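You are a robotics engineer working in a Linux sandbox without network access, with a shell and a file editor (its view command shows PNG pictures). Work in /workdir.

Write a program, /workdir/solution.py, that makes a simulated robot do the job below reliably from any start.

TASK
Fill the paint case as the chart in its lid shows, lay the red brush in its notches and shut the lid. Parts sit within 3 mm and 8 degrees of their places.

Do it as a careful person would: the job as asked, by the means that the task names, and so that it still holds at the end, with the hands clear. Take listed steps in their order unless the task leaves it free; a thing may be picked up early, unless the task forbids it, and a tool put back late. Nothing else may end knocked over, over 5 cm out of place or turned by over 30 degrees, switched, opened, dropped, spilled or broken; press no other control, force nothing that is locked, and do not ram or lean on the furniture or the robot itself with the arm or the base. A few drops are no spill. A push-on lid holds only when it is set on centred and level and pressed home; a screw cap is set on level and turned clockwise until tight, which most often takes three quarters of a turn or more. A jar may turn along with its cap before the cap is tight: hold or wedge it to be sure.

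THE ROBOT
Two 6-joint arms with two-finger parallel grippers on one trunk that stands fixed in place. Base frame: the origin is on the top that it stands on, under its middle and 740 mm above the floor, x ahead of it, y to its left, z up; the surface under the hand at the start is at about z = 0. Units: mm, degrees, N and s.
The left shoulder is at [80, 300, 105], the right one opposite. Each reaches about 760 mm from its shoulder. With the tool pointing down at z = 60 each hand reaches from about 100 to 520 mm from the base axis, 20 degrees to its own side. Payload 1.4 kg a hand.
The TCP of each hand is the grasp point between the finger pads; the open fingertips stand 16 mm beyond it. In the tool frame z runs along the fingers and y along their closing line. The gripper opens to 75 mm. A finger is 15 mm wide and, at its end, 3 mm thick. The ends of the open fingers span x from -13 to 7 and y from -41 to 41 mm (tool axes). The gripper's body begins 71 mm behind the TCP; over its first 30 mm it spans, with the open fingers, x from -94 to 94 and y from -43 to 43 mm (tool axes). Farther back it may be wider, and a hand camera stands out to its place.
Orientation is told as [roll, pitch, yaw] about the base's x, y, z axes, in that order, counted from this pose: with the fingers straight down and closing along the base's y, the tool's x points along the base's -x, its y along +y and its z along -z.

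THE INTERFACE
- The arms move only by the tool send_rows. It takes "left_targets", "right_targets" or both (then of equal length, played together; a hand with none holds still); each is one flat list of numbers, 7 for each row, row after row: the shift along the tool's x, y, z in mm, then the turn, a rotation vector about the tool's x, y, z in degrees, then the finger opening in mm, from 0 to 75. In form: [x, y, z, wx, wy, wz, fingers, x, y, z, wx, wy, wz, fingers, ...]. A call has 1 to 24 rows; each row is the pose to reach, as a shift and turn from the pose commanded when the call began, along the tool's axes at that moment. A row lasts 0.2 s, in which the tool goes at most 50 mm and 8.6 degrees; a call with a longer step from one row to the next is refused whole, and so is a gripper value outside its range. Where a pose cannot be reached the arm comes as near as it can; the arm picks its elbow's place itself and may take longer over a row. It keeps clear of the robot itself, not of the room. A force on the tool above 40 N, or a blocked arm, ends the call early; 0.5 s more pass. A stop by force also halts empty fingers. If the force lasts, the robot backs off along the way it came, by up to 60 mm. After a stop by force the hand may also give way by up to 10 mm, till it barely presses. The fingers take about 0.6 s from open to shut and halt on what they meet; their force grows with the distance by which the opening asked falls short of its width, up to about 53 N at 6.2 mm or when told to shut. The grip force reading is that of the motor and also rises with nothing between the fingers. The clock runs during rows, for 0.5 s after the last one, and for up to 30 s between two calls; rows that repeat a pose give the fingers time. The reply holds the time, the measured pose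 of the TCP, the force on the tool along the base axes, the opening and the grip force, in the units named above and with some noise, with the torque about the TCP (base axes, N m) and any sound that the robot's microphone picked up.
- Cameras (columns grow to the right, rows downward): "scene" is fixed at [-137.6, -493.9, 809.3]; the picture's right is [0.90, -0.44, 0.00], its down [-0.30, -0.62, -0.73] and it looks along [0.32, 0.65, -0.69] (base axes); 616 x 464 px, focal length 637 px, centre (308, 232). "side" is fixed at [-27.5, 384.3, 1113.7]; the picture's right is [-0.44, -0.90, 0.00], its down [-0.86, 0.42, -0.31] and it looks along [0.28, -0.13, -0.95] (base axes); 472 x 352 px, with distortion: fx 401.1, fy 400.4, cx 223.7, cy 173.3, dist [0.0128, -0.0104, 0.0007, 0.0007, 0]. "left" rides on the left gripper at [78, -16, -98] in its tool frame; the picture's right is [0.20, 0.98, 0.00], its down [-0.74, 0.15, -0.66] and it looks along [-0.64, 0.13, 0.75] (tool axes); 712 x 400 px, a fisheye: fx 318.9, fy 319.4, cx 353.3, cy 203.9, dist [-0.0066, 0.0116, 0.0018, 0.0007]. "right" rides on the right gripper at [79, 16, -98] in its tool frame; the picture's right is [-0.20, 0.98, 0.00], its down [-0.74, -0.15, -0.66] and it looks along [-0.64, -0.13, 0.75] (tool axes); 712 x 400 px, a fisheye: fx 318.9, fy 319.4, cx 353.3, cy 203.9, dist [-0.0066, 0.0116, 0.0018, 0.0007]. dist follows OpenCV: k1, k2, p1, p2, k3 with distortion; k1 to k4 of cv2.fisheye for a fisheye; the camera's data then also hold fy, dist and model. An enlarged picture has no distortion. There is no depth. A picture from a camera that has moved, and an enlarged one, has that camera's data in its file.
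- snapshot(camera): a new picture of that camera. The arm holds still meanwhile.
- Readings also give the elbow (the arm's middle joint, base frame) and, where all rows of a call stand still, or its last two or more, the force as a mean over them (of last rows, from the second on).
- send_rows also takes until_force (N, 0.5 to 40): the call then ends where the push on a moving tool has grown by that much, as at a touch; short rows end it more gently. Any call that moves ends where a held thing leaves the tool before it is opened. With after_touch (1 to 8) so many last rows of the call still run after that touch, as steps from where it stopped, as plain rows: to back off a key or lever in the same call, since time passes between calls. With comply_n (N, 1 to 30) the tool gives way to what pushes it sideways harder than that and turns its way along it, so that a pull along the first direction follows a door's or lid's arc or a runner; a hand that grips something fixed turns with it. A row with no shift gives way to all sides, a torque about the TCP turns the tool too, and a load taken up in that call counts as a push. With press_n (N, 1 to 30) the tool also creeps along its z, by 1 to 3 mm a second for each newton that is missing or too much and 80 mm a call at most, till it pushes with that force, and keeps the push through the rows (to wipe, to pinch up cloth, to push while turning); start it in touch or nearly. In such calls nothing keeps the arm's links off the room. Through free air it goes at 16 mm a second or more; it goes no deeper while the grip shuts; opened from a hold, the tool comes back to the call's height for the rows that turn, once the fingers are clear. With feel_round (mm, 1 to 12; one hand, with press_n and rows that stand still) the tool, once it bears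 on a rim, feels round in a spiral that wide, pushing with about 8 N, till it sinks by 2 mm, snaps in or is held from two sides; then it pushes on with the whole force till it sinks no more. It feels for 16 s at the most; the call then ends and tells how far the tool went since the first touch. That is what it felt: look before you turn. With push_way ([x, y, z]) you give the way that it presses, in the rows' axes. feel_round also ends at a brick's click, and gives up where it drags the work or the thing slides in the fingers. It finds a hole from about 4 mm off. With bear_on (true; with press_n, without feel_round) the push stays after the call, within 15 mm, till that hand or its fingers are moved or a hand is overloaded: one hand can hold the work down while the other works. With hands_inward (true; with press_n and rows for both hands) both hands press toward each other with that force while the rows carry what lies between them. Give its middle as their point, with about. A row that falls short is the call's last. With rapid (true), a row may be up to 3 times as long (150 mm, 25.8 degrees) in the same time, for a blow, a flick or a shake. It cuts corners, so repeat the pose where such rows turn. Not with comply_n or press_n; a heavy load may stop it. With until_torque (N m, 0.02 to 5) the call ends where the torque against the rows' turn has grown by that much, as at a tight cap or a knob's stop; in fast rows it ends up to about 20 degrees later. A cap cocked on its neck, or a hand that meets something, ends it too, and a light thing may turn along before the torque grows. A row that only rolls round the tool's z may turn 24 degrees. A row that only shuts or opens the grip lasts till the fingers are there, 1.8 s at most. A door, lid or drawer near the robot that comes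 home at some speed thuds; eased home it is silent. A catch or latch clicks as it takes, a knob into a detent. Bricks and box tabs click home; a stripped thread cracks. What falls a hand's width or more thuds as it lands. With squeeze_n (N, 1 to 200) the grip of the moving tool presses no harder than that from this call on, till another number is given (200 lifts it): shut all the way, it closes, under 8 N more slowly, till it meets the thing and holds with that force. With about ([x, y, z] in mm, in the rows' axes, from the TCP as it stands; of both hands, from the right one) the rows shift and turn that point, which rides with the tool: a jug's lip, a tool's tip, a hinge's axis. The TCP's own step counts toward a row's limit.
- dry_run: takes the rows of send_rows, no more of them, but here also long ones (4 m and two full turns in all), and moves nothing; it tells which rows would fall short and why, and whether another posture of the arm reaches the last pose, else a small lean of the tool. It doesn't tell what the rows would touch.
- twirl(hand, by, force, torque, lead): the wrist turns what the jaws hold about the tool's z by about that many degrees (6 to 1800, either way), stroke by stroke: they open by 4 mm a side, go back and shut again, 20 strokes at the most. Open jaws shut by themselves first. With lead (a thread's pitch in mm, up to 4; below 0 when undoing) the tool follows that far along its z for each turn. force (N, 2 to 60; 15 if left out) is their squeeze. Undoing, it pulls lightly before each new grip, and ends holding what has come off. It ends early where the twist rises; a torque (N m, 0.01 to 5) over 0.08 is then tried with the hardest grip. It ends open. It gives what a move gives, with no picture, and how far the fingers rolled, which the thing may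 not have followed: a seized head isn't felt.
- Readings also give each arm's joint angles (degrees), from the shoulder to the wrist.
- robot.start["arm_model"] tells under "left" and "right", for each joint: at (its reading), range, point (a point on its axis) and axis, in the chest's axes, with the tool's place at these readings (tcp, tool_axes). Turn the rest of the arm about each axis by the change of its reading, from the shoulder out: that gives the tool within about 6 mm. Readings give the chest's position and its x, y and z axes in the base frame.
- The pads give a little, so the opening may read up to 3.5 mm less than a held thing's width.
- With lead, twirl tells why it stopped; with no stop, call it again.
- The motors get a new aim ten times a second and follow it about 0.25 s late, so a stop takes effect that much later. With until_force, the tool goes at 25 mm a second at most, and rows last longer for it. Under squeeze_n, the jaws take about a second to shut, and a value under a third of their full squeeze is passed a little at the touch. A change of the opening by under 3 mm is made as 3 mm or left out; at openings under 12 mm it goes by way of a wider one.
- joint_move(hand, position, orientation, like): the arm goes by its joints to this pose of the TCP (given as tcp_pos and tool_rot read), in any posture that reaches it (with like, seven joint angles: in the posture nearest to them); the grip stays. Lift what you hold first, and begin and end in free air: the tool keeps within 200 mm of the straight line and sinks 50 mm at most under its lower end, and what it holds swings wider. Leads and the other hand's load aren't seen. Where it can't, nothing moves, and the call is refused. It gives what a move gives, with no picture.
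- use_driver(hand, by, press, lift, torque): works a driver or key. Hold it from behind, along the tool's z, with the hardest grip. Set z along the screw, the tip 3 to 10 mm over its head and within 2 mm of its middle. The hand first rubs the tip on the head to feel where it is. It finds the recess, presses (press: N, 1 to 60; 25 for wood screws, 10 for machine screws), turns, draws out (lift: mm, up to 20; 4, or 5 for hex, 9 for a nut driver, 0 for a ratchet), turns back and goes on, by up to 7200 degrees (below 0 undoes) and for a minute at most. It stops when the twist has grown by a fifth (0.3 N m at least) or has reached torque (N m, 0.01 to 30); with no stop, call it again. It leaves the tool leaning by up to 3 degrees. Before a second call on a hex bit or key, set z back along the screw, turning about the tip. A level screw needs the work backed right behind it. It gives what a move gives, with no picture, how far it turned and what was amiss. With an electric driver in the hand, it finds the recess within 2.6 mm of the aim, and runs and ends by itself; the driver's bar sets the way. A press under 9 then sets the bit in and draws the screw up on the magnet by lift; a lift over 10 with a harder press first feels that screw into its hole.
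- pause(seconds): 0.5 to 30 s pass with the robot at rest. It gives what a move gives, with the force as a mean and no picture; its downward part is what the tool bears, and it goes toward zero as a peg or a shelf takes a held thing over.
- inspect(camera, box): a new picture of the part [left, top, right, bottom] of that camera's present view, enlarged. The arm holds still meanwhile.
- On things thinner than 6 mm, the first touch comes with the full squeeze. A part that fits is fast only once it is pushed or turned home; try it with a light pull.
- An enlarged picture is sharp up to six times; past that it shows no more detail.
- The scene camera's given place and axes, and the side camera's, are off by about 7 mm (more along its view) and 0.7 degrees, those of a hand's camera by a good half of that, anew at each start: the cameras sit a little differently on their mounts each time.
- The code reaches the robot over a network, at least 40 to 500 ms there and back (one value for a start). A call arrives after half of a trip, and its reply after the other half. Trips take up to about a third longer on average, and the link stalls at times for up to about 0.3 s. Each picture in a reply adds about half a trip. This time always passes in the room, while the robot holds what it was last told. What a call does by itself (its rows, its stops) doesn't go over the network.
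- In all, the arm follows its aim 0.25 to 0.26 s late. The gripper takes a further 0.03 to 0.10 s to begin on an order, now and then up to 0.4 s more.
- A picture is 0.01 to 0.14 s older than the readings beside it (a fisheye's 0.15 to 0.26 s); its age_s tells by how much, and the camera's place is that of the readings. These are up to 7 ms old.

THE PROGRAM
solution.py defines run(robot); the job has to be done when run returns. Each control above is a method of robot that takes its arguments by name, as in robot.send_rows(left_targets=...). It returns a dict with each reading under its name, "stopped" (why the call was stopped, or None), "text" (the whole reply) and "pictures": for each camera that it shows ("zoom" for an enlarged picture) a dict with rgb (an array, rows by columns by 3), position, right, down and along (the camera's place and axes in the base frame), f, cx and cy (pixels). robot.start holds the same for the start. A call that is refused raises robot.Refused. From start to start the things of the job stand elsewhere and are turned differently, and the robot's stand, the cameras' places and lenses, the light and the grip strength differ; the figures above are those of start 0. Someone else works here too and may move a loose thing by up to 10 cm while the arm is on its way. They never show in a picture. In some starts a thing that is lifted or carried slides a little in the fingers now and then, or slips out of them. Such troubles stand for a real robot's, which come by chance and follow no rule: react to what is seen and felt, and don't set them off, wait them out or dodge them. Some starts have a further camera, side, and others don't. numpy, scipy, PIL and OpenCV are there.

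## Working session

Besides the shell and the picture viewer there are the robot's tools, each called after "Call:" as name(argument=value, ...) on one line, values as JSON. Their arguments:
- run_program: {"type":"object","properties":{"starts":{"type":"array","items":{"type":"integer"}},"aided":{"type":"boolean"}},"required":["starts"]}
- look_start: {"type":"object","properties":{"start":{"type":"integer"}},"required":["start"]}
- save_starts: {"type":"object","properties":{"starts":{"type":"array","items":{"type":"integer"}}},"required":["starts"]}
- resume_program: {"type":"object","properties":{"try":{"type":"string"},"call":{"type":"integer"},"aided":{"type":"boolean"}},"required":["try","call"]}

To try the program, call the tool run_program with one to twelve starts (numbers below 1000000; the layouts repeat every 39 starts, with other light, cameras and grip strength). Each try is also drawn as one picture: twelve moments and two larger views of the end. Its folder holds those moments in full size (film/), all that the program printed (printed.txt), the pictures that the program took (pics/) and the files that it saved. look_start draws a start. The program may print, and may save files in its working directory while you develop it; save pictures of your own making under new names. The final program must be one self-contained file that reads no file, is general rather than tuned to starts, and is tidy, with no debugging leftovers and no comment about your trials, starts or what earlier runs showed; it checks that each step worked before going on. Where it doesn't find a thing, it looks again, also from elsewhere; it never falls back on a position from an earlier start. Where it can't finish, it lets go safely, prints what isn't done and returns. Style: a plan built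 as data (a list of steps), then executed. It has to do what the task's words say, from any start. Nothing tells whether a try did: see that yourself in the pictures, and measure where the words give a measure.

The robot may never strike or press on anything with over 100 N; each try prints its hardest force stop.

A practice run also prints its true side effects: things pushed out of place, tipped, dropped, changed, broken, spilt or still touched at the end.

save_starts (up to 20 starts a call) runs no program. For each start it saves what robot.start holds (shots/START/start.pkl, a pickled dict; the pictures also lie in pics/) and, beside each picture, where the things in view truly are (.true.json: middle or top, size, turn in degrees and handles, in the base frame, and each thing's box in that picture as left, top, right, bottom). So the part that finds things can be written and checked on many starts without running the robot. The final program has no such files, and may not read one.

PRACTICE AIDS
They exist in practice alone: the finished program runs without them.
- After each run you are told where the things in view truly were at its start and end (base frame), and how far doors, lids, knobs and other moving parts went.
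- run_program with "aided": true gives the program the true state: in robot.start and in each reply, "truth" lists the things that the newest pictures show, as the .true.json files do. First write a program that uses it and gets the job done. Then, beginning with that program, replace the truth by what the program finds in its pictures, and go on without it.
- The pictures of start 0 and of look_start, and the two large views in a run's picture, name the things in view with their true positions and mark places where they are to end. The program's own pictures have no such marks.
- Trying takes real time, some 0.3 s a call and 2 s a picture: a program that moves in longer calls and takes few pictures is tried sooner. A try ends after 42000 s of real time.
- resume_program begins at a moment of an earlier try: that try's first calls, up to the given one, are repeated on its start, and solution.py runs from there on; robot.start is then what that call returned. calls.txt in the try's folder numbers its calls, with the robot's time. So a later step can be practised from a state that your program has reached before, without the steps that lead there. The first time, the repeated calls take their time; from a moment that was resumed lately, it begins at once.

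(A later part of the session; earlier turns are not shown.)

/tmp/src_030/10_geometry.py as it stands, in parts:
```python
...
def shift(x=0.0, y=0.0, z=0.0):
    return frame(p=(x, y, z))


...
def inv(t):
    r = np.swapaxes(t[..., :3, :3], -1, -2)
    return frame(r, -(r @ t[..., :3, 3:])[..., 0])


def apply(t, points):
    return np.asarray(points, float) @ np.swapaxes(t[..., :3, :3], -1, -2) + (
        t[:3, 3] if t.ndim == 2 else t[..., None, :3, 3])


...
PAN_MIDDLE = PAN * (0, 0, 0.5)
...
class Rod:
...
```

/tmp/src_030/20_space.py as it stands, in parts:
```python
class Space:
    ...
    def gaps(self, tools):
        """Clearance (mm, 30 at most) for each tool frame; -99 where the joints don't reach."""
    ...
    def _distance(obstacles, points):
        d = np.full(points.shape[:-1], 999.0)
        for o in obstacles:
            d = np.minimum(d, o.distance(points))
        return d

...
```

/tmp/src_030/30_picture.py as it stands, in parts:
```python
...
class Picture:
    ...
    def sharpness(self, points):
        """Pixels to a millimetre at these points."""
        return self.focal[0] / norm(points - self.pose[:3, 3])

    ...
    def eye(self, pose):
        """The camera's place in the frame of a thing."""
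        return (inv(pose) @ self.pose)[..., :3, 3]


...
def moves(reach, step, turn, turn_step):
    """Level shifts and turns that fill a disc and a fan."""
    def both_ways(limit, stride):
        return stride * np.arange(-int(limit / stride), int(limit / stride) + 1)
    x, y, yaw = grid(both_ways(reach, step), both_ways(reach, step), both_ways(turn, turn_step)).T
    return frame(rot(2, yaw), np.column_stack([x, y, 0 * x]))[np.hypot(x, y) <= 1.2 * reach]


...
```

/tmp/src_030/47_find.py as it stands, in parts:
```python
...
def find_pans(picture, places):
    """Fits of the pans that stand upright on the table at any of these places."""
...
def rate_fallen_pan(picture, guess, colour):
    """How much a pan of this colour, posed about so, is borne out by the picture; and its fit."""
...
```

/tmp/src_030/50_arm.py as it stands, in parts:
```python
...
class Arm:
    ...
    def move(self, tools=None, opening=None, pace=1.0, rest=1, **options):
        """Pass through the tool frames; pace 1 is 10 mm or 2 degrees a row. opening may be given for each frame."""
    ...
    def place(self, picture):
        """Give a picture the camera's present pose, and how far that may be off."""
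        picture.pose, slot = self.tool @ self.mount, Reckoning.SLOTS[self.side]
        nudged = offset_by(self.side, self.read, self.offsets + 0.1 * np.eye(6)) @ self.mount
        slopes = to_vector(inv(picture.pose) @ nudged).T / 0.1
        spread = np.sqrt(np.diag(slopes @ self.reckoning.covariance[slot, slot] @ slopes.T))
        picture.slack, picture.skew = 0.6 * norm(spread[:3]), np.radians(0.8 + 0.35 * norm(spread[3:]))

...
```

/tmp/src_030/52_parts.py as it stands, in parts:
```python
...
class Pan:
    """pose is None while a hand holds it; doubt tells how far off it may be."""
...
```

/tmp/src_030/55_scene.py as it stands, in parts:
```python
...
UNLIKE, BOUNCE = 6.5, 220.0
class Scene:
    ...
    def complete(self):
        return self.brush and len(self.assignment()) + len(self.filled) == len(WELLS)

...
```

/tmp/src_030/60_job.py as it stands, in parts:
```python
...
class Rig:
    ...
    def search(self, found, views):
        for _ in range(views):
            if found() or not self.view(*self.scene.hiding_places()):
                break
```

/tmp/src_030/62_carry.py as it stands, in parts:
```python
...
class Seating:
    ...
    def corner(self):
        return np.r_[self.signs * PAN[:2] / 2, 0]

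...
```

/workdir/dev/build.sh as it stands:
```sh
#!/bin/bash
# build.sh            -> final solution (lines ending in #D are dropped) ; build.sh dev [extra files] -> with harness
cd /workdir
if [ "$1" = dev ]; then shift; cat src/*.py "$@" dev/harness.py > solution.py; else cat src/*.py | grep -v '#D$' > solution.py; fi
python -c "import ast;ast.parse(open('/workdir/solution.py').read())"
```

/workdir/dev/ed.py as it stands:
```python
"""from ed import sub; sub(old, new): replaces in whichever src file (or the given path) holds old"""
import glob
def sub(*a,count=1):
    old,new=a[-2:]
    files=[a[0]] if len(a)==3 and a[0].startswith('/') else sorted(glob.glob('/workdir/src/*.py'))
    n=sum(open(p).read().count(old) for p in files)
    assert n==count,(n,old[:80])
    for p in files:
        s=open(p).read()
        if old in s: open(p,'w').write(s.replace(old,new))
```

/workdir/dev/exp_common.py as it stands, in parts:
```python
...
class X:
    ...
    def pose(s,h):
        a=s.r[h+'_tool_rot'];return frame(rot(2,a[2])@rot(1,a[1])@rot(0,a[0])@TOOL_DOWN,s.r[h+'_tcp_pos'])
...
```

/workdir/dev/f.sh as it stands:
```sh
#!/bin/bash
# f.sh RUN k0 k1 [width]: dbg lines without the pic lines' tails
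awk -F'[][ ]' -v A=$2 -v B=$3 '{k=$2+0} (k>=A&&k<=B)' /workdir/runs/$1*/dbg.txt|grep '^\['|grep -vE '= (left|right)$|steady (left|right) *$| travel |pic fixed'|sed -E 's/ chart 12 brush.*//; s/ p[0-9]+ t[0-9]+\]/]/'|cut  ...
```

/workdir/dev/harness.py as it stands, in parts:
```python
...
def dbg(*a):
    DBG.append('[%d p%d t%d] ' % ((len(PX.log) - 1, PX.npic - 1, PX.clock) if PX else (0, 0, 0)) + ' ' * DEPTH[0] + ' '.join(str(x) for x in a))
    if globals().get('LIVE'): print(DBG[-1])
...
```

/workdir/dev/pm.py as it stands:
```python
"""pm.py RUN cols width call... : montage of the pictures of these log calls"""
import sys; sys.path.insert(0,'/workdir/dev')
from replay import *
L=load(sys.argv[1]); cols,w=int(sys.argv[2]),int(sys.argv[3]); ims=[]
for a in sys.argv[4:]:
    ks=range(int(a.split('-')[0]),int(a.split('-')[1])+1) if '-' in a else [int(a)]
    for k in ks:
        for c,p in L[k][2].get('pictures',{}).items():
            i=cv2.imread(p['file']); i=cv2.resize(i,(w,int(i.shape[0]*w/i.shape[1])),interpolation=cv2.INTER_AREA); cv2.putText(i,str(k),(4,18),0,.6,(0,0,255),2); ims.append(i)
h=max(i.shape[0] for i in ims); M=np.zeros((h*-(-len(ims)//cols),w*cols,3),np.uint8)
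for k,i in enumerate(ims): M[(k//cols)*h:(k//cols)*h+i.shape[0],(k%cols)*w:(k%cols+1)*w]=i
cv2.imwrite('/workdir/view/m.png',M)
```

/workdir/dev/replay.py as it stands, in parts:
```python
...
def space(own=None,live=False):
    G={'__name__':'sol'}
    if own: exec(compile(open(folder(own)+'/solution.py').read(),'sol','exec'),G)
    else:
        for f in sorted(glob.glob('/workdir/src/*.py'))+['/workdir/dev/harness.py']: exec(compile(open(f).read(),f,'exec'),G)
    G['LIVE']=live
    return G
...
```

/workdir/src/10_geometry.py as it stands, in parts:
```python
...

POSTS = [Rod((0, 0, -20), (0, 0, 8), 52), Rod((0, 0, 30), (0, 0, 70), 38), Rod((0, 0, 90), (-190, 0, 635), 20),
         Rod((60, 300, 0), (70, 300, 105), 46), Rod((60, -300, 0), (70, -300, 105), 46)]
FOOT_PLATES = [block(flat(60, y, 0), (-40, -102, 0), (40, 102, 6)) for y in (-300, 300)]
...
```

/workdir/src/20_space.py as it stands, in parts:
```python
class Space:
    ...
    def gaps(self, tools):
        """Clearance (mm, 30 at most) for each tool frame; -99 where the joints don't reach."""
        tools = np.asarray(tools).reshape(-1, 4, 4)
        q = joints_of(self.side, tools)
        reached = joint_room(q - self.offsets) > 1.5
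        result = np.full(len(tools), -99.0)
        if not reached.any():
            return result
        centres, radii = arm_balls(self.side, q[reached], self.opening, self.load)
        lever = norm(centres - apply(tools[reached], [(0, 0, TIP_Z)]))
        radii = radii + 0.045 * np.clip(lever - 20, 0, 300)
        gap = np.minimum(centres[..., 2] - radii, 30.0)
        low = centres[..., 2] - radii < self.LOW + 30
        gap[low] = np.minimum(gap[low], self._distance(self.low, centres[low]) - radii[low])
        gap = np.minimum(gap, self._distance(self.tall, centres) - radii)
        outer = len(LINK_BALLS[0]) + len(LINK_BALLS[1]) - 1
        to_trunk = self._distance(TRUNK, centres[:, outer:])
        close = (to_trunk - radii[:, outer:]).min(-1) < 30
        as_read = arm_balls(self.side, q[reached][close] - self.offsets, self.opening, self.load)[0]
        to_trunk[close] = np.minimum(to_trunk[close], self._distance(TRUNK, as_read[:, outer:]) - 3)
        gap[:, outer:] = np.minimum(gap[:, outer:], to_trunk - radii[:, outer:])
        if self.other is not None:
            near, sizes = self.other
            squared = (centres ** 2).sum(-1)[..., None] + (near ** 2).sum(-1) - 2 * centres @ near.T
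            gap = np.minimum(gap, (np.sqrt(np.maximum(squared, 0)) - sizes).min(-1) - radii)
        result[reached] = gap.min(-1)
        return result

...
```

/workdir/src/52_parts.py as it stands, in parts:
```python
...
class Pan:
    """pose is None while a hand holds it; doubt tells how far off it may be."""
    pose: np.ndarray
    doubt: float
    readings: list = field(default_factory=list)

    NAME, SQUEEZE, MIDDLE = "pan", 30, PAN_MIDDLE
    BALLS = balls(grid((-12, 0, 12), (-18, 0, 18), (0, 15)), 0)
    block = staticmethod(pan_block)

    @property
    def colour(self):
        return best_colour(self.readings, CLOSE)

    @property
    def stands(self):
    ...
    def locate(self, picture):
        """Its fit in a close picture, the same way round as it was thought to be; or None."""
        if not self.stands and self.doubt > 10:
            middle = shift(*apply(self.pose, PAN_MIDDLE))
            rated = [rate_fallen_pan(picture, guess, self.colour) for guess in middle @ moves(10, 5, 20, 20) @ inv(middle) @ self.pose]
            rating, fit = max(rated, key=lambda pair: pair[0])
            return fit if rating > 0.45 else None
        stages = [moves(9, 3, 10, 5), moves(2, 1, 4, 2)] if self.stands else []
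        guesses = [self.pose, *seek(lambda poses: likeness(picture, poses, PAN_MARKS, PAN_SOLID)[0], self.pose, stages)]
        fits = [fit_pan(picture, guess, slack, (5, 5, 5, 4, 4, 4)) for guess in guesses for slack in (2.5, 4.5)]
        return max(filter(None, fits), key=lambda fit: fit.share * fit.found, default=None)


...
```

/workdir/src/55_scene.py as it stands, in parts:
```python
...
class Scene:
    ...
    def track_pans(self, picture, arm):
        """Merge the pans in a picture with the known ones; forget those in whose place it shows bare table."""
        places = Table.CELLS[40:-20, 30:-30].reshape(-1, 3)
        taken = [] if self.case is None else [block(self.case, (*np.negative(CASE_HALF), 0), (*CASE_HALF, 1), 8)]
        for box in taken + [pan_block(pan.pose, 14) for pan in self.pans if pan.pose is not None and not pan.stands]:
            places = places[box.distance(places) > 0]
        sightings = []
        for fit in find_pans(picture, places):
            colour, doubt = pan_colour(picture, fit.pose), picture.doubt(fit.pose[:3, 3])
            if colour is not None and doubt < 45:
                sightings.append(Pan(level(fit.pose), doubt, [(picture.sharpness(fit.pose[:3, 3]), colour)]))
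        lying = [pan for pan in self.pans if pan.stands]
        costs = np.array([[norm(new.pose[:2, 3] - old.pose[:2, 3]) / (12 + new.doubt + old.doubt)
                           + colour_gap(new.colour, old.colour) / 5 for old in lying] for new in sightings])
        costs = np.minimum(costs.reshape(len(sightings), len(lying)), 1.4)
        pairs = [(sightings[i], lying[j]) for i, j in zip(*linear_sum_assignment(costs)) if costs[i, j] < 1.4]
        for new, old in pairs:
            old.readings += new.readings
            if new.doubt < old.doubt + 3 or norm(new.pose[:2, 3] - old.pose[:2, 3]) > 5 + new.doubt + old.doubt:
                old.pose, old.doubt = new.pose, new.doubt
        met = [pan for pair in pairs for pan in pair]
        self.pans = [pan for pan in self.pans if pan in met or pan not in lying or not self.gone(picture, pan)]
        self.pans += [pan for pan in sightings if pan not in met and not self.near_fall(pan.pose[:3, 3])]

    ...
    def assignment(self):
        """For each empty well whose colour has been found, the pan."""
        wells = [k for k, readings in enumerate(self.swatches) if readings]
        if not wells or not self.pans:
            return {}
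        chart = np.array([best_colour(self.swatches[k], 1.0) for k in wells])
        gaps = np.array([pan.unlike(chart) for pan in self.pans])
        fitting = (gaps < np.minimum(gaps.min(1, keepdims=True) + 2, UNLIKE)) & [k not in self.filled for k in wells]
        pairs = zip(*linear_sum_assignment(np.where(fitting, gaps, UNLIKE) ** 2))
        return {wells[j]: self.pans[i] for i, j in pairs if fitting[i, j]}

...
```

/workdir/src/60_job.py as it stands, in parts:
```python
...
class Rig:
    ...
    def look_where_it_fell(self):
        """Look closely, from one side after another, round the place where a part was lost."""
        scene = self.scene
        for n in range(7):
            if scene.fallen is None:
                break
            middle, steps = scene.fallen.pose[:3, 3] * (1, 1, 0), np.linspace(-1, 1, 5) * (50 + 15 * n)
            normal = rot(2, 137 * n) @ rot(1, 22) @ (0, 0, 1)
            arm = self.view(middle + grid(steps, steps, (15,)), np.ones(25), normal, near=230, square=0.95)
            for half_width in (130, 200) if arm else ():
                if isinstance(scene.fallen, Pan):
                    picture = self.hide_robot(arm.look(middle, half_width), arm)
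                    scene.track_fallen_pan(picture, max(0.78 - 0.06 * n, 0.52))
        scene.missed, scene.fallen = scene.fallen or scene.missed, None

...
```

View /workdir/view/m.png

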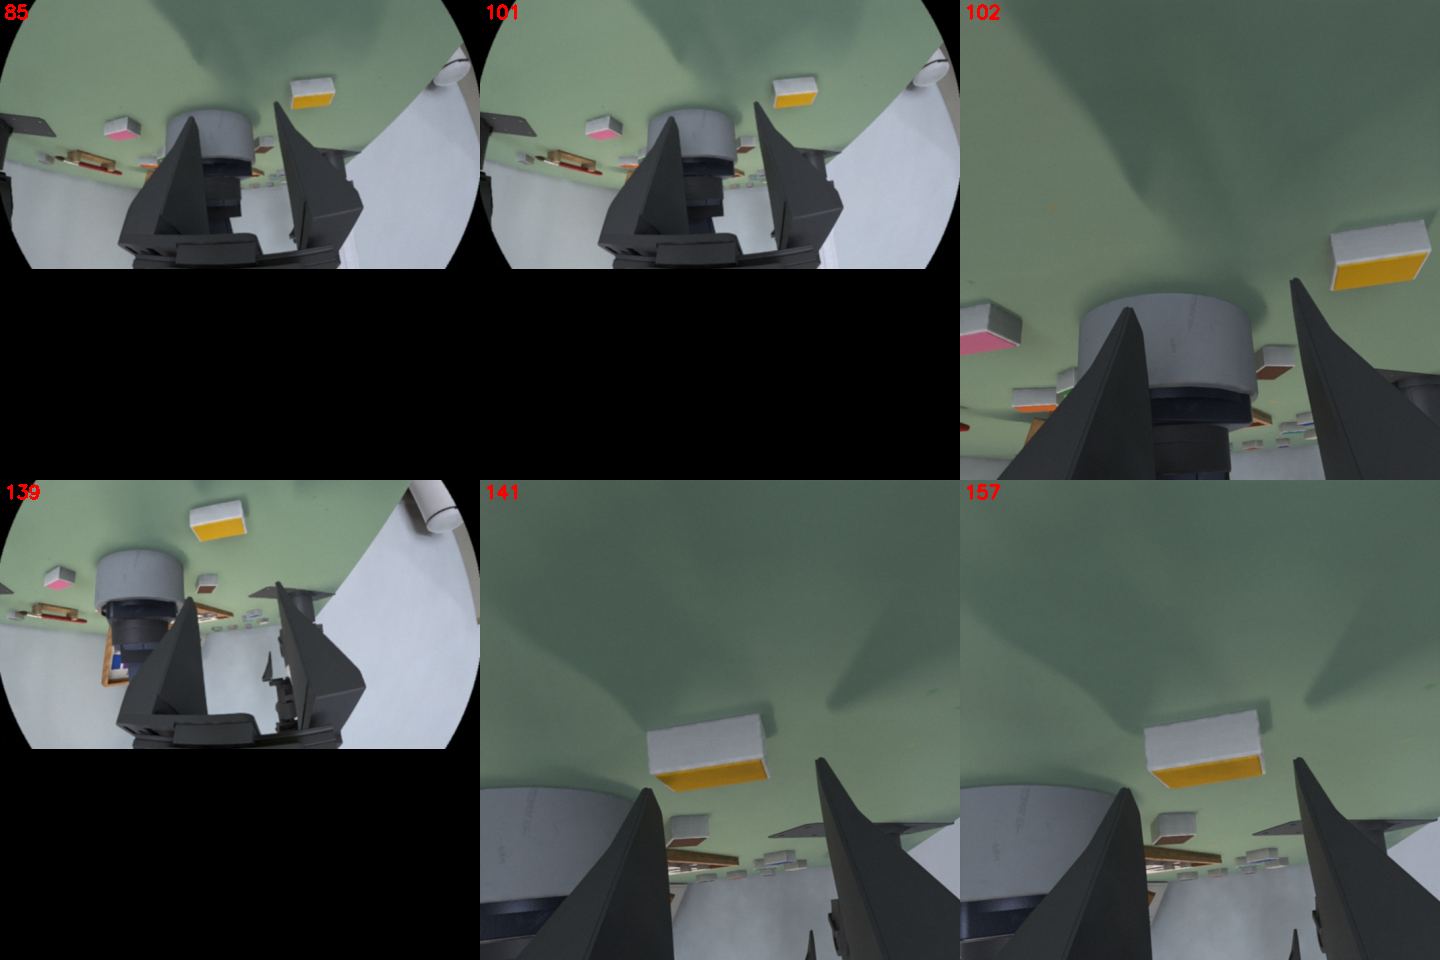

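```bash
cd /workdir; export OMP_NUM_THREADS=1; cat > /tmp/e.py <<'E'
import sys; sys.path.insert(0,'/workdir/dev')
from ed import sub
sub('''        gap = np.minimum(gap, self._distance(self.tall, centres) - radii)
''','''        gap = np.minimum(gap, self._distance(self.tall + [POLE], centres) - radii)
''')
sub('''POSTS = [Rod((0, 0, -20), (0, 0, 8), 52), Rod((0, 0, 30), (0, 0, 70), 38), Rod((0, 0, 90), (-190, 0, 635), 20),
''','''POLE = Rod((0, 0, 90), (-190, 0, 635), 20)
POSTS = [Rod((0, 0, -20), (0, 0, 8), 52), Rod((0, 0, 30), (0, 0, 70), 38), POLE,
''')
sub('''            if scene.fallen is None:
                break
''','''            if scene.fallen is None or scene.complete():
                break
''')
sub('''        if not self.stands and self.doubt > 10:
            middle = shift(*apply(self.pose, PAN_MIDDLE))
            rated = [rate_fallen_pan(picture, guess, self.colour) for guess in middle @ moves(10, 5, 20, 20) @ inv(middle) @ self.pose]
            rating, fit = max(rated, key=lambda pair: pair[0])
            return fit if rating > 0.45 else None
''','''        return (self.stands or self.doubt <= 10) and self.fit_near(picture) or self.fit_round(picture)

    def fit_round(self, picture):
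        middle = shift(*apply(self.pose, PAN_MIDDLE))
        guesses = middle @ moves(10, 5, 20, 20) @ inv(middle) @ self.pose
        rating, fit = max((rate_fallen_pan(picture, guess, self.colour) for guess in guesses), key=lambda pair: pair[0])
        return fit if rating > 0.45 else None

    def fit_near(self, picture):
''')
sub('''    readings: list = field(default_factory=list)

    NAME, SQUEEZE, MIDDLE = "pan"''','''    readings: list = field(default_factory=list)
    seen: int = 0

    NAME, SQUEEZE, MIDDLE = "pan"''')
sub('''            old.readings += new.readings
''','''            old.readings, old.seen = old.readings + new.readings, now
''')
sub('''        sightings = []
        for fit in find_pans(picture, places):''','''        sightings, now = [], max((pan.seen for pan in self.pans), default=0) + 1
        for fit in find_pans(picture, places):''')
sub('''[(picture.sharpness(fit.pose[:3, 3]), colour)]))
        lying''','''[(picture.sharpness(fit.pose[:3, 3]), colour)], now))
        lying''')
sub('''        """For each empty well whose colour has been found, the pan."""''','''        """For each empty well whose colour has been found, the pan; of two alike, the one seen last."""''')
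sub('''        pairs = zip(*linear_sum_assignment(np.where(fitting, gaps, UNLIKE) ** 2))
''','''        ages = np.array([[np.mean([pan.seen < mate.seen for mate in self.pans])] for pan in self.pans])
        pairs = zip(*linear_sum_assignment(np.where(fitting, gaps ** 2 + 12 * ages, UNLIKE ** 2 + 12)))
''')
E
python /tmp/e.py; dev/f.sh 030_start71 345 450 150 | grep -E 'gaps|!!|pick|seat_pan|lodged' | cut -c1-150
```

```text
[345]  pick pan(371 353 0 y75 t0) Move(18.0 left w24 (0 1 23 y90 t0) ->(390 219 6 y-0 t0))
[353]  seat_pan left 7
[358]   gaps [-1.3 -0.3] h 22.6 pan [ 1.9 -0.8 22.8  0.3  0.1 -0.1] held [ 1.   0.1 22.6] 
[360]   gaps [3.1 2.3] h 5.8 pan [-2.5  1.7  8.1  3.6  5.6  0.1] held [ 1.   0.1 22.6] 
[364]   gaps [1.2 0.9] h -2.5 pan [-0.6  0.2  0.4  4.9  6.4  0.2] held [ 1.   0.1 22.6] sunk
[366]   gaps [0.5 0.8] h -1.2 pan [0.1 0.1 2.  5.4 6.8 0.2] held [ 1.   0.1 22.6] sunk
[368]   gaps [0.5 0.8] h -1.1 pan [0.2 0.1 2.1 5.6 6.9 0.1] held [ 1.   0.1 22.6] sunk
[370]   gaps [0.5 0.8] h -1.0 pan [0.2 0.1 2.3 6.1 6.9 0. ] held [ 1.   0.1 22.6] sunk
[372]   gaps [0.5 0.8] h -0.9 pan [ 0.3  0.1  2.6  6.3  6.9 -0.1] held [ 1.   0.1 22.6] sunk
[374]   gaps [ 0.1 -0.9] h 10.9 pan [ 0.6 -1.6 14.1  5.9  6.6 -0. ] held [ 1.1  0.2 22.6] 
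[376]   gaps [2.8 3.8] h 6.0 pan [-2.1  3.2  8.7  4.4  6.  -0.2] held [ 1.1  0.1 22.5] 
[380]   gaps [0.7 0.9] h -2.7 pan [ 0.1  0.3  0.4  5.6  6.5 -0.2] held [ 1.1  0.1 22.5] sunk
[382]   gaps [0.6 0.9] h -1.9 pan [ 0.2  0.2  1.3  5.9  6.6 -0.2] held [ 1.1  0.1 22.5] sunk
[384]   gaps [0.5 0.8] h -1.5 pan [ 0.2  0.2  1.9  6.4  6.8 -0.2] held [ 1.1  0.1 22.5] sunk
[386]   gaps [0.5 0.8] h -0.8 pan [ 0.3  0.1  2.7  6.6  6.8 -0.3] held [ 1.1  0.1 22.5] sunk
[388]   gaps [0.4 0.6] h -0.5 pan [ 0.4 -0.1  3.1  6.9  6.8 -0.3] held [ 1.1  0.1 22.5] sunk
[390]   gaps [ 1.4 -1. ] h 13.3 pan [-0.6 -1.6 16.7  6.4  6.8 -0.1] held [ 1.1  0.1 22.5] 
[392]   gaps [1.8 3. ] h 5.6 pan [-1.2  2.5  8.1  4.1  5.6 -0. ] held [ 1.1  0.1 22.5] 
[396]   gaps [0.7 0.9] h -2.5 pan [-0.   0.3  0.5  5.3  6.7  0.2] held [ 1.1  0.1 22.5] sunk
[398]   gaps [0.5 0.8] h -1.2 pan [0.1 0.2 2.  5.8 7.  0.1] held [ 1.1  0.1 22.5] sunk
[400]   gaps [0.5 0.8] h -1.2 pan [0.2 0.2 2.1 6.1 7.  0. ] held [ 1.1  0.1 22.5] sunk
[402]   gaps [0.5 0.8] h -0.8 pan [ 0.4  0.2  2.8  6.8  7.  -0.3] held [ 1.1  0.1 22.5] sunk
[404]   gaps [0.5 0.8] h -0.7 pan [ 0.4  0.1  3.   7.3  7.  -0.3] held [ 1.1  0.1 22.5] sunk
[406]   gaps [ 0.7 -2. ] h 9.1 pan [-0.  -2.8 12.6  6.7  6.7  0.1] held [ 1.1  0.1 22.6] 
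[408]   gaps [2.4 3.7] h 5.3 pan [-1.7  3.2  7.8  4.   5.9 -0.3] held [ 1.1  0.1 22.5] 
[412]   gaps [0.5 0.8] h -0.8 pan [ 0.3  0.2  2.3  5.4  6.7 -0.4] held [ 1.1  0.1 22.5] sunk
[414]   gaps [0.6 0.8] h -1.3 pan [ 0.3  0.3  1.9  5.6  6.8 -0.4] held [ 1.1  0.1 22.5] sunk
[416]   gaps [0.5 0.8] h -1.1 pan [ 0.3  0.2  2.3  6.3  6.8 -0.5] held [ 1.1  0.1 22.5] sunk
[418]   gaps [0.6 0.9] h -1.4 pan [ 0.3  0.3  2.1  6.7  6.9 -0.5] held [ 1.1  0.1 22.5] sunk
[420]   gaps [0.6 0.9] h -1.3 pan [ 0.3  0.2  2.3  6.9  6.9 -0.5] held [ 1.1  0.1 22.5] sunk
[421]   !! Awkward the pan did not go into its well
[433]  pick pan(377 333 0 y51 t0) Move(17.3 left w36 (-8 0 23 y180 t40) ->(390 220 6 y-0 t0))
[442]  seat_pan left 7
[445]   gaps [-2.1 -3.5] h 22.8 pan [ 2.3 -4.2 22.8  0.2 -0.4  0.8] held [ 5.7  0.  23.6] 
[447]   gaps [3.5 5.6] h 7.3 pan [-2.7  5.2  9.7  3.9  5.6 -0.6] held [ 5.5  0.3 23.9] 
[449]   gaps [3.  2.4] h 4.1 pan [-2.3  1.8  6.9  4.6  6.4  0. ] held [ 5.6  0.3 23.7] 
```

```bash
cd /workdir; export OMP_NUM_THREADS=1; cat > /tmp/e.py <<'E'
import sys; sys.path.insert(0,'/workdir/dev')
from ed import sub
sub('''        for _ in range(5):
            self.arm.move(shift(*self.place[:3, :3] @ step)''','''        for n in range(5):
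            self.arm.move(shift(*self.place[:3, :3] @ step)''')
sub("if self.gaps.max() < 0.75 and self.height < -0.6:","if self.gaps.max() < 0.75 + 0.15 * n and self.height < -0.6:")
sub('''"""Whether the low corner got into the well's corner."""''','''"""Whether the low corner got into the well's corner; after more pushes a wider gap is put down to the eye."""''')
E
python /tmp/e.py; cat > dev/seats.py <<'E'
"""seats.py dbg.txt...: one line per seating: h=hover look, s=sunk look, | = retry"""
import sys,re
for f in sys.argv[1:]:
    out=[];cur=None
    for l in open(f):
        if re.search(r'\] +seat_pan ',l): cur=[l.split()[-2][0]+l.split()[-1]+':']; out.append(cur)
        elif ' gaps ' in l and cur is not None:
            c='s' if 'sunk' in l else 'h'
            if c=='h' and cur[-1]=='s': cur.append('|')
            cur.append(c)
        elif '!!' in l and cur is not None and cur[-1] in 'sh': cur.append('!')
        elif 'let_go' in l: cur=None
    print(f.split('/')[1],' '.join(''.join(c) for c in out))
E
python dev/seats.py runs/030_start52/dbg.txt runs/030_start71/dbg.txt runs/029*/dbg.txt runs/022*/dbg.txt; grep -E 'lodged|laid|brush off' runs/030_start52/dbg.txt runs/030_start71/dbg.txt | awk -F'lodged' '/lodged/{if($2~/None/)print $0; next}{print}' | cut -c15-150
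```

```text
030_start52 l0:hhhsss l1:hhss l2:hhhsss l3:hhsss l4:hhhsss l5:hhhss l6:hhhsss l7:hhss l8:hhss l9:hhss l10:hhsss l11:hhhsssss|hhsssss|hhssssss
030_start71 l0:hhhss l1:hhhss|hhsss l2:hhss l3:hhss l4:hhss l5:hhhsss l6:hhss l7:hhsssss|hhsssss|hhsssss|hhsssss! l7:hhhss l8:hhhssss l9:hhhsss l10:hhsss l11:hhhssssss
029_start47 r0: l0:hhhss r1:hhhsss r2: r2:hhss r3:hhss r4:
022_start39 l0:hhhsss l1:hhhsss l2:hhhsssss|hhsssss|hhss l3:hhsss l4:hhhsss l5:hhsss l6:hhhss l7: l7:hhssss l8:hhhss l9:hhhss l9:hhhss l10:hhs|hhs|hhhs|hhhs! l10:hhhsss l11:hhsssss|hhsssss|hhsssss|hhss
022_start42 l0:hhsss l1:hhhsss l2:hhhsss l3:hhsss l4:hhss r5:hhhsss l6:hhsss r7:hhhssss r8:hhsss l9:hhss l10:hhss l11:hhhsss
022_start63 l0: l0:hhss l1:hhhss l2:hhhss l3:hhhss l4:hhhss l5:hhhss l6:hhss
52/dbg.txt:[535 p205 t932]   brush off [-0.3 -0.2 31.8 -0.2 -0.9 -0.8] held [ 0.1 -0.2 11.4]
52/dbg.txt:[537 p206 t936]   brush off [-0.4 -3.3 14.8 -0.4  0.2  0.6] held [ 0.1 -0.2 11.3]
52/dbg.txt:[539 p207 t939]   brush off [ 0.3  0.8  7.9 -0.5 -0.  -0.1] held [ 0.1 -0.2 11.3]
52/dbg.txt:[545 p208 t945]    laid [  0.7 -55.5  15.9   0.   -0.7  -0.3] [  0.4 -55.6  15.2  -0.   -0.   -0.4]
71/dbg.txt:[629 p247 t1202]   brush off [-3.1  2.  28.9 -0.1 -0.  -0.2] held [-2.2 -0.2 12.3]
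71/dbg.txt:[631 p248 t1207]   brush off [-0.6 -0.1 16.2 -0.   0.2 -0.1] held [-2.2 -0.2 12.3]
71/dbg.txt:[633 p249 t1209]   brush off [ 1.3 -1.1  8.4 -0.1 -0.3 -0. ] held [-2.1 -0.2 12.3]
71/dbg.txt:[635 p250 t1212]   brush off [-1.3  2.1  8.8  0.1  0.1 -0.1] held [-2.1 -0.3 12.3]
71/dbg.txt:[637 p251 t1215]   brush off [ 1.1 -1.5  7.6 -0.2  0.1  0.3] held [-2.1 -0.3 12.3]
71/dbg.txt:[639 p252 t1219]   brush off [ 0.3 -0.8  8.6 -0.1 -0.1 -0.1] held [-2.1 -0.2 12.3]
71/dbg.txt:[643 p253 t1224]    laid [ -0.5 -57.1  16.7   0.1  -0.3  -0.4] [ -0.8 -57.4  15.2  -0.   -0.   -0.4]
```

```bash
cd /workdir; export OMP_NUM_THREADS=1; dev/f.sh 030_start52 470 525 150 | grep -E 'gaps' | cut -c1-100 | tail -22; (cd dev; python fake.py 2 35 & python fake.py 33 37; wait) | cut -c1-200; dev/build.sh dev; rm -rf /tmp/src_031; cp -r src /tmp/src_031
```

```text
[471]   gaps [-0.3  0.9] h -2.3 pan [ 1.  -0.   2.2  8.7  8.3  0.3] held [ 1.2 -0.  21.1] sunk
[473]   gaps [-0.3  0.9] h -2.2 pan [ 1.  -0.   2.4  9.3  8.4  0.5] held [ 1.2 -0.  21.1] sunk
[475]   gaps [-1.7 -3.7] h 11.0 pan [ 2.3 -4.6 15.2  8.8  7.2  0.6] held [ 1.4  0.  20.8] 
[477]   gaps [2.9 3.9] h 4.1 pan [-2.1  3.3  6.8  4.7  6.1 -0.3] held [ 1.2 -0.1 21. ] 
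[482]   gaps [2.8 3.7] h -1.4 pan [-2.   3.   2.1  6.1  7.6 -0.2] held [ 1.2 -0.1 21. ] sunk
[484]   gaps [2.2 3. ] h -1.8 pan [-1.4  2.3  2.2  7.3  8.2 -0.2] held [ 1.2 -0.1 21. ] sunk
[486]   gaps [-0.1  0.8] h -2.6 pan [ 1.   0.   1.6  7.9  8.3 -0.2] held [ 1.2 -0.1 21. ] sunk
[488]   gaps [-0.1  0.8] h -2.6 pan [ 1.   0.   1.7  8.2  8.3 -0.2] held [ 1.2 -0.1 21. ] sunk
[490]   gaps [-0.3  0.7] h -1.8 pan [ 1.1 -0.1  2.6  8.5  8.4 -0.1] held [ 1.2 -0.1 21. ] sunk
[492]   gaps [-0.5  0.5] h -4.3 pan [ 1.2  0.1 -4.   0.7  0.4 -0.4] held [ 1.2 -0.1 21. ] sunk
33 OK 29s 214 via; lid(l -90 -4) {'table': (-11.0, ':move/raise_hands/attempt/execute'), 'z': (-1.0, 'pan[455 -29]:move/lower/set_down/put_aside')}
2 OK 43s 232 lid(r 90 55); via; lid(l -90 -4) {'table': (-7.0, ':move/raise_hands/attempt/execute'), 'z': (-1.0, 'pan[439 100]:move/lower/set_down/put_aside')}
37 OK 23s 226 via*2; lid(r 104 -4) {'z': (-1.0, 'pan[  34 -161]:move/lower/set_down/put_aside')}
35 OK 60s 274 lid(l -90 55); via*4; lid(l -90 -4) {'z': (-1.0, 'pan[ 36 151]:move/lower/set_down/put_aside')}
```

Call:
run_program(starts=[41,81,53], aided=true)

```text
start 41: the program ran to its end; ended at 1383 s after 653 calls; force stops 0; side effects: none; picture: runs/031_start41/film.png
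truly, at the start (base frame, mm): paint case middle [242.0, 110.0, 9.0], turned -126.0 degrees; paint pan middle [-110.0, -28.0, 8.0], turned -140.0 degrees; paint pan middle [166.0, -50.0, 8.0], turned 24.0 degrees; paint pan middle [501.0, 393.0, 8.0], turned 77.0 degrees; paint pan middle [15.0, -98.0, 8.0], turned 43.0 degrees; paint pan middle [478.0, 454.0, 8.0], turned -42.0 degrees; paint pan middle [439.0, 100.0, 8.0], turned 79.0 degrees; paint pan middle [295.0, 330.0, 8.0], turned 22.0 degrees; paint pan middle [106.0, -24.0, 8.0], turned -20.0 degrees; paint pan middle [21.0, 89.0, 8.0], turned -78.0 degrees; paint pan middle [232.0, -270.0, 8.0], turned 102.0 degrees; paint pan middle [532.0, 340.0, 8.0], turned 176.0 degrees; paint pan middle [354.0, 431.0, 8.0], turned 83.0 degrees; watercolour brush middle [194.0, -160.0, 18.0], turned -132.0 degrees; brush rest middle [194.0, -160.0, 10.0], turned -132.0 degrees; paint case lid middle [342.0, 38.0, 84.0], turned to 112.0 degrees (shut 0.0, open 112.0)
truly, at the end (base frame, mm): paint case middle [240.0, 108.0, 9.0], turned -125.0 degrees; paint pan middle [323.0, 156.0, 14.0], turned -125.0 degrees; paint pan middle [302.0, 128.0, 14.0], turned -125.0 degrees; paint pan middle [283.0, 99.0, 14.0], turned 55.0 degrees; paint pan middle [262.0, 70.0, 14.0], turned 55.0 degrees; paint pan middle [242.0, 42.0, 14.0], turned -125.0 degrees; paint pan middle [222.0, 13.0, 14.0], turned -125.0 degrees; paint pan middle [277.0, 189.0, 14.0], turned 55.0 degrees; paint pan middle [256.0, 160.0, 14.0], turned 55.0 degrees; paint pan middle [322.0, 272.0, 8.0], turned -51.0 degrees; paint pan middle [232.0, -270.0, 8.0], turned 102.0 degrees; paint pan middle [532.0, 340.0, 8.0], turned 176.0 degrees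; paint pan middle [354.0, 431.0, 8.0], turned 83.0 degrees; watercolour brush middle [194.0, -160.0, 18.0], turned -132.0 degrees; brush rest middle [194.0, -160.0, 10.0], turned -132.0 degrees; paint case lid middle [340.0, 37.0, 84.0], turned to 112.0 degrees (shut 0.0, open 112.0)
truly, parts that move: paint case lid turns from 0 (shut) to 112 (open) degrees: 112 at the start, 28.2 to 112 on the way, 112 at the end
fill well 3 of the back row: the pan was not where it had been
fill well 3 of the back row: the pan was not where it had been
fill well 2 of the front row: the pan did not go into its well
fill well 2 of the front row: the pan did not go into its well
fill well 3 of the front row: the case was not where it had been
fill well 3 of the front row: the case was not where it had been
fill well 3 of the front row: the case was not where it had been
fill well 3 of the front row: the case was not where it had been
fill well 3 of the front row: the case was not where it had been
fill well 3 of the front row: the case was not where it had been
fill well 3 of the front row: the case was not where it had been
fill well 3 of the front row: the case was not where it had been
fill well 3 of the front row: the case was not where it had been
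fill well 3 of the front row: the case was not where it had been
fill well 3 of the front row: the case was not where it had been
fill well 3 of the front row: the case was not where it had been
fill well 3 of the front row: the case was not where it had been
fill well 3 of the front row: the case was not where it had been
fill well 3 of the front row: the case was not where it had been
fill well 3 of the front row: the case was not where it had been
fill well 3 of the front row: the case was not where it had been
fill well 3 of the front row: the case was not where it had been
Not done: fill well 3 of the front row; fill well 4 of the front row; fill well 5 of the front row; fill well 6 of the front row; lay the brush in its notches; shut the lid
calls 654 pics 280 clock 1383.2 real 2027 robot 1714

start 81: the program ran to its end; ended at 1244 s after 589 calls; force stops 0; side effects: none; picture: runs/031_start81/film.png
truly, at the start (base frame, mm): paint case middle [343.0, 74.0, 9.0], turned -91.0 degrees; paint pan middle [524.0, 55.0, 8.0], turned -150.0 degrees; paint pan middle [207.0, 175.0, 8.0], turned -108.0 degrees; paint pan middle [310.0, 330.0, 8.0], turned -165.0 degrees; paint pan middle [106.0, -95.0, 8.0], turned 93.0 degrees; paint pan middle [281.0, 271.0, 8.0], turned -130.0 degrees; paint pan middle [500.0, -62.0, 8.0], turned -108.0 degrees; paint pan middle [153.0, 258.0, 8.0], turned 52.0 degrees; paint pan middle [186.0, -248.0, 8.0], turned 154.0 degrees; paint pan middle [315.0, -329.0, 8.0], turned 156.0 degrees; paint pan middle [584.0, -86.0, 8.0], turned 177.0 degrees; paint pan middle [225.0, 430.0, 8.0], turned -103.0 degrees; paint pan middle [398.0, 256.0, 8.0], turned -145.0 degrees; watercolour brush middle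 [411.0, -145.0, 18.0], turned -95.0 degrees; brush rest middle [411.0, -145.0, 10.0], turned -95.0 degrees; leaflet middle [591.0, 381.0, 133.0], turned -83.0 degrees
truly, at the end (base frame, mm): paint case middle [343.0, 74.0, 9.0], turned -91.0 degrees; paint pan middle [385.0, 160.0, 14.0], turned 89.0 degrees; paint pan middle [384.0, 126.0, 14.0], turned -91.0 degrees; paint pan middle [383.0, 91.0, 14.0], turned 89.0 degrees; paint pan middle [382.0, 55.0, 14.0], turned -92.0 degrees; paint pan middle [381.0, 20.0, 14.0], turned 89.0 degrees; paint pan middle [381.0, -15.0, 14.0], turned 89.0 degrees; paint pan middle [329.0, 162.0, 14.0], turned 89.0 degrees; paint pan middle [328.0, 127.0, 14.0], turned -92.0 degrees; paint pan middle [327.0, 92.0, 14.0], turned -92.0 degrees; paint pan middle [326.0, 57.0, 14.0], turned 88.0 degrees; paint pan middle [325.0, 22.0, 14.0], turned -91.0 degrees; paint pan middle [325.0, -13.0, 14.0], turned 89.0 degrees; watercolour brush middle [284.0, 76.0, 15.0], turned -92.0 degrees; brush rest middle [412.0, -145.0, 10.0], turned -95.0 degrees; leaflet middle [591.0, 381.0, 133.0], turned -83.0 degrees
truly, parts that move: paint case lid turns from 0 (shut) to 112 (open) degrees: 112 at the start, -0 to 112 on the way, -0 at the end
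fill well 1 of the back row: the pan was not where it had been
fill well 4 of the back row: the pan was not where it had been
fill well 1 of the front row: the pan was not where it had been
The case is filled, the brush laid in and the lid shut.
calls 590 pics 209 clock 1243.8 real 1737 robot 1481

start 53: the program ran to its end; ended at 910 s after 510 calls; force stops 0; side effects: pb white is still touched; picture: runs/031_start53/film.png
truly, at the start (base frame, mm): paint case middle [294.0, -176.0, 9.0], turned -90.0 degrees; paint pan middle [314.0, -479.0, 8.0], turned -28.0 degrees; paint pan middle [202.0, 53.0, 8.0], turned -112.0 degrees; paint pan middle [229.0, -536.0, 8.0], turned -82.0 degrees; paint pan middle [315.0, 36.0, 8.0], turned -111.0 degrees; paint pan middle [162.0, -82.0, 8.0], turned -146.0 degrees; paint pan middle [378.0, 41.0, 8.0], turned -44.0 degrees; paint pan middle [143.0, -361.0, 8.0], turned -108.0 degrees; paint pan middle [100.0, -164.0, 8.0], turned -56.0 degrees; paint pan middle [323.0, -326.0, 8.0], turned -90.0 degrees; paint pan middle [115.0, 99.0, 8.0], turned -139.0 degrees; paint pan middle [253.0, 163.0, 8.0], turned -71.0 degrees; watercolour brush middle [385.0, -415.0, 18.0], turned -90.0 degrees; paint case lid middle [417.0, -177.0, 84.0], turned to 112.0 degrees (shut 0.0, open 112.0); brush rest middle [385.0, -415.0, 10.0], turned -90.0 degrees; leaflet middle [558.0, 131.0, 133.0], turned -91.0 degrees
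truly, at the end (base frame, mm): paint case middle [294.0, -176.0, 9.0], turned -90.0 degrees; paint pan middle [334.0, -89.0, 14.0], turned 90.0 degrees; paint pan middle [334.0, -124.0, 14.0], turned 90.0 degrees; paint pan middle [334.0, -159.0, 14.0], turned -90.0 degrees; paint pan middle [334.0, -194.0, 14.0], turned 90.0 degrees; paint pan middle [334.0, -229.0, 14.0], turned -89.0 degrees; paint pan middle [333.0, -264.0, 14.0], turned 90.0 degrees; paint pan middle [278.0, -89.0, 14.0], turned -90.0 degrees; paint pan middle [278.0, -124.0, 14.0], turned 90.0 degrees; paint pan middle [278.0, -159.0, 14.0], turned -90.0 degrees; paint pan middle [278.0, -194.0, 14.0], turned 90.0 degrees; paint pan middle [277.0, -229.0, 14.0], turned 90.0 degrees; paint pan middle [280.0, -258.0, 55.0], turned -90.0 degrees; watercolour brush middle [385.0, -415.0, 18.0], turned -90.0 degrees; paint case lid middle [417.0, -177.0, 84.0], turned to 112.0 degrees (shut 0.0, open 112.0); brush rest middle [385.0, -415.0, 10.0], turned -90.0 degrees
truly, parts that move: paint case lid turns from 0 (shut) to 112 (open) degrees: 112 at the start, 51 to 112 on the way, 112 at the end
fetch out pans from behind the lid: no clear way for the right arm
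fetch out pans from behind the lid: no clear way for the right arm
fetch out pans from behind the lid: no clear way for the right arm
fill well 1 of the back row: the pan was not where it had been
fill well 2 of the back row: the lid is not between the fingers
fill well 6 of the front row: the right arm fell short of its aim
fill well 6 of the front row: there is no free spot for the pan
fill well 6 of the front row: there is no free spot for the pan
fill well 6 of the front row: there is no free spot for the pan
fill well 6 of the front row: there is no free spot for the pan
fill well 6 of the front row: there is no free spot for the pan
fill well 6 of the front row: there is no free spot for the pan
Not done: fill well 6 of the front row; lay the brush in its notches; shut the lid
draw the hands back: there is no free spot for the pan
draw the hands back: there is no free spot for the pan
draw the hands back: there is no free spot for the pan
calls 511 pics 219 clock 910.3 real 1359 robot 1083
```

```bash
cd /workdir
python dev/seats.py runs/031*/dbg.txt; for r in 41 81 53; do echo == $r; grep -E '!!|SOUND|STOP|fallen\?' runs/031_start$r/dbg.txt | sed -E 's/ p[0-9]+ t[0-9]+\] +/] /' | cut -c1-100 | head -24; done
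```

```text
031_start41 r0:hhhhsss l1:hhhssss l2:hhss r3:hhhss l4:hhsss l5:hhsss l6:hhss l7:hhss|hhss|hhss|hhhss! l7:hhsssss|hhsssss|hhsssss|hhsssss! l7:hhss l8:hh! l8:h! l8:hh! l8:hh! l8:hh! l8:h! l8:h! l8:hh! l8:h! l8:hh! l8:hh! l8:hh! l8:h! l8:hh! l8:hh! l8:h! l8:hhh! l8:hhh!
031_start53 r0:hhhsss r1:hhhssss r2:hhhsss r3:hhhss l4:hhhss r5:hhhss l6:hhsss l7:hhss r8:hhhss r9:hhhsss r10:hhhsss r11:h! r11: r11: r11: r11: r11: r11:
031_start81 l0:hhss l1:hhsss l2:hhss r3:hhhsss l4:hhhsss r5:hhsss l6:hhss r7:hhhss|hhss r8:hhhsss r9:hhhss l10:hhsss l11:hhhsss
== 41
[160] !! Moved the pan was not where it had been
[164] !! Moved the pan was not where it had been
[169] fallen? 1.08 (562 418 0 y77 t1) (562 418 0 y77 t0)
[353] !! Awkward the pan did not go into its well
[436] !! Awkward the pan did not go into its well
[491] !! Moved the case was not where it had been
[498] !! Moved the case was not where it had been
[507] !! Moved the case was not where it had been
[516] !! Moved the case was not where it had been
[526] !! Moved the case was not where it had been
[533] !! Moved the case was not where it had been
[540] !! Moved the case was not where it had been
[549] !! Moved the case was not where it had been
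[556] !! Moved the case was not where it had been
[565] !! Moved the case was not where it had been
[574] !! Moved the case was not where it had been
[585] !! Moved the case was not where it had been
[592] !! Moved the case was not where it had been
[601] !! Moved the case was not where it had been
[610] !! Moved the case was not where it had been
[617] !! Moved the case was not where it had been
[629] !! Moved the case was not where it had been
[641] !! Moved the case was not where it had been
== 81
[113] !! Moved the pan was not where it had been
[238] !! Moved the pan was not where it had been
[329] !! Moved the pan was not where it had been
[584] SOUND heard: thud
== 53
[43] !! Blocked no clear way for the right arm
[43] !! Blocked no clear way for the right arm
[43] !! Blocked no clear way for the right arm
[43] !! Blocked no clear way for the right arm
[43] !! Blocked no clear way for the right arm
[43] !! Blocked no clear way for the right arm
[46] !! Moved the pan was not where it had been
[116] !! Setback the lid is not between the fingers
[508] !! Setback the right arm fell short of its aim
[510] !! Awkward the pan cannot be put in as it is held
[510] !! Setback there is no free spot for the pan
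[510] !! Awkward the pan cannot be put in as it is held
[510] !! Setback there is no free spot for the pan
[510] !! Awkward the pan cannot be put in as it is held
[510] !! Setback there is no free spot for the pan
[510] !! Awkward the pan cannot be put in as it is held
[510] !! Setback there is no free spot for the pan
[510] !! Awkward the pan cannot be put in as it is held
[510] !! Setback there is no free spot for the pan
[510] !! Awkward the pan cannot be put in as it is held
[510] !! Setback there is no free spot for the pan
[510] !! Setback there is no free spot for the pan
[510] !! Setback there is no free spot for the pan
[510] !! Setback there is no free spot for the pan
```

```bash
cd /workdir; export OMP_NUM_THREADS=1; dev/f.sh 031_start41 310 436 120 | grep -E 'gaps|pick|seat_pan' | awk 'NR<=12 || (NR>=21 && NR<=31)'; dev/f.sh 031_start41 478 516 130 | head -30; python dev/pm.py 31_41 3 480 324 327 381 489 491 498 && echo ok
```

```text
[314]   gaps [-1.5  0.6] h 32.6 pan [ 2.2  0.2 30.8  0.7 -9.6 -0.2] held [-1.5 -0.1 19.1] 
[316]   gaps [2.1 1.2] h 4.3 pan [-1.5  0.6  6.8  4.3  5.1 -0. ] held [-1.5 -0.1 19.1] 
[320]   gaps [0.1 0.5] h -1.9 pan [ 0.5 -0.1  0.9  4.6  6.1  0.2] held [-1.5 -0.1 19.1] sunk
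[322]   gaps [-0.1  0.6] h -1.9 pan [ 0.5 -0.  -1.6  0.5  0.6  0.4] held [-1.5 -0.1 19.1] sunk
[324]   gaps [-0.4 -0.1] h 9.6 pan [ 0.9 -0.6  9.7 -0.   0.6  0.3] held [-1.5  0.  19.1] 
[326]   gaps [1.8 1.9] h 6.1 pan [-1.1  1.4  8.7  4.5  5.5 -0.3] held [-1.5 -0.  19.2] 
[329]   gaps [0.1 0.5] h -2.4 pan [ 0.6 -0.1  0.5  5.2  6.1 -0.2] held [-1.5 -0.  19.2] sunk
[331]   gaps [-0.1  0.6] h -1.8 pan [ 0.5 -0.  -1.7  0.4  0.1  0.4] held [-1.5 -0.  19.2] sunk
[333]   gaps [-1.9 -0.4] h 10.1 pan [ 2.4 -0.9 10.2  0.1  0.4 -0. ] held [-1.5 -0.  19. ] 
[335]   gaps [2.9 1.7] h 6.1 pan [-2.2  1.1  8.6  4.5  5.5 -0.2] held [-1.5 -0.1 19.1] 
[338]   gaps [0.1 0.5] h -1.8 pan [ 0.6 -0.2  1.1  5.1  6.1 -0.1] held [-1.5 -0.1 19.1] sunk
[340]   gaps [-0.1  0.5] h -2.0 pan [ 0.5 -0.  -1.7  0.5  0.7  0.3] held [-1.5 -0.1 19.1] sunk
[379]   gaps [3.9 3.6] h 6.4 pan [-3.2  3.   9.   4.4  5.7 -0.3] held [ 4.7 -0.  20.4] 
[382]   gaps [2.1 0. ] h -1.2 pan [-1.3 -0.5  1.9  5.2  7.2 -0.5] held [ 4.7 -0.  20.4] sunk
[384]   gaps [2.3 0.1] h -1.8 pan [-1.4 -0.4  1.5  5.3  8.  -0.5] held [ 4.7 -0.  20.4] sunk
[386]   gaps [2.4 0.1] h -1.8 pan [-1.4 -0.4  1.8  5.4  8.9 -0.5] held [ 4.7 -0.  20.4] sunk
[388]   gaps [2.4 0.1] h -1.7 pan [-1.4 -0.4  2.   5.5  9.7 -0.5] held [ 4.7 -0.  20.4] sunk
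[390]   gaps [2.5 0.2] h -1.8 pan [-1.4 -0.4  2.   5.5 10.3 -0.6] held [ 4.7 -0.  20.4] sunk
[392]   gaps [-0.5  0.3] h 11.0 pan [ 1.5 -0.2 14.6  5.1  9.5 -0.8] held [ 4.7 -0.  20.4] 
[394]   gaps [2.9 2.8] h 6.1 pan [-2.1  2.3  8.7  4.5  6.1 -0.4] held [ 4.7 -0.1 20.4] 
[397]   gaps [2.2 2.6] h -1.7 pan [-1.4  2.   1.6  5.6  7.4 -0.3] held [ 4.7 -0.1 20.4] sunk
[399]   gaps [2.5 0.2] h -2.3 pan [-1.6 -0.4  1.3  5.9  8.1 -0.5] held [ 4.7 -0.1 20.4] sunk
[401]   gaps [2.4 0.1] h -1.7 pan [-1.5 -0.5  2.1  6.1  9.1 -0.5] held [ 4.7 -0.1 20.4] sunk
[479]  seat_pan left 8
[481]    pic left case ('0.90', (9, 0)) pans 4 as 4
[484]   pic left case ('0.76', (12, -1)) pans 4 as 4
[485]   gaps [-1.4  2.9] h 27.2 pan [-1.8  2.4 27.2  0.3  0.3 -0.2] held [ 7.8  0.  22.1] 
[487]   gaps [4.5 1.4] h 6.7 pan [ 3.8  0.9  9.   3.8 -5.6  0.4] held [ 7.8 -0.  22.2] 
[491]   !! Moved the case was not where it had been
[493]   pic left case ('0.77', (12, -1)) pans 4 as 4
[493]  look_where_it_fell 
[493] attempt fill well 3 of the front row
[493]  is_in_after_all 8 = False
[493]  seat_pan left 8
[495]   pic left case ('0.72', (12, -1)) pans 4 as 4
[496]   gaps [-0.7 -0.2] h 26.6 pan [-1.  -0.8 26.8  0.6  0.1 -0.7] held [ 7.8  0.1 22.2] 
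[498]   !! Moved the case was not where it had been
[500]   pic left case ('0.74', (11, -1)) pans 4 as 4
[500]  look_where_it_fell 
[500] attempt fill well 3 of the front row
[500]  is_in_after_all 8 = False
[500]  seat_pan left 8
[502]   pic left case ('0.74', (11, -1)) pans 4 as 4
[503]   gaps [ 1.4 -0.3] h 25.6 pan [ 1.  -0.9 25.9  0.8 -0.5 -0.5] held [ 7.4  0.1 22.7] 
[505]   gaps [4.1 3.4] h 7.8 pan [ 3.2  3.  10.1  3.6 -5.7  0.9] held [ 7.7  0.  22.3] 
[507]     load 0.78/120 slipped 0.78/121 [ 0.4  0.   1.  -0.   0.1 -0.1]
[507]   !! Moved the case was not where it had been
[509]   pic left case ('0.76', (11, -1)) pans 4 as 4
[509]  look_where_it_fell 
[509] attempt fill well 3 of the front row
[509]  is_in_after_all 8 = False
[509]  seat_pan left 8
[511]   pic left case ('0.73', (11, -1)) pans 4 as 4
ok
```

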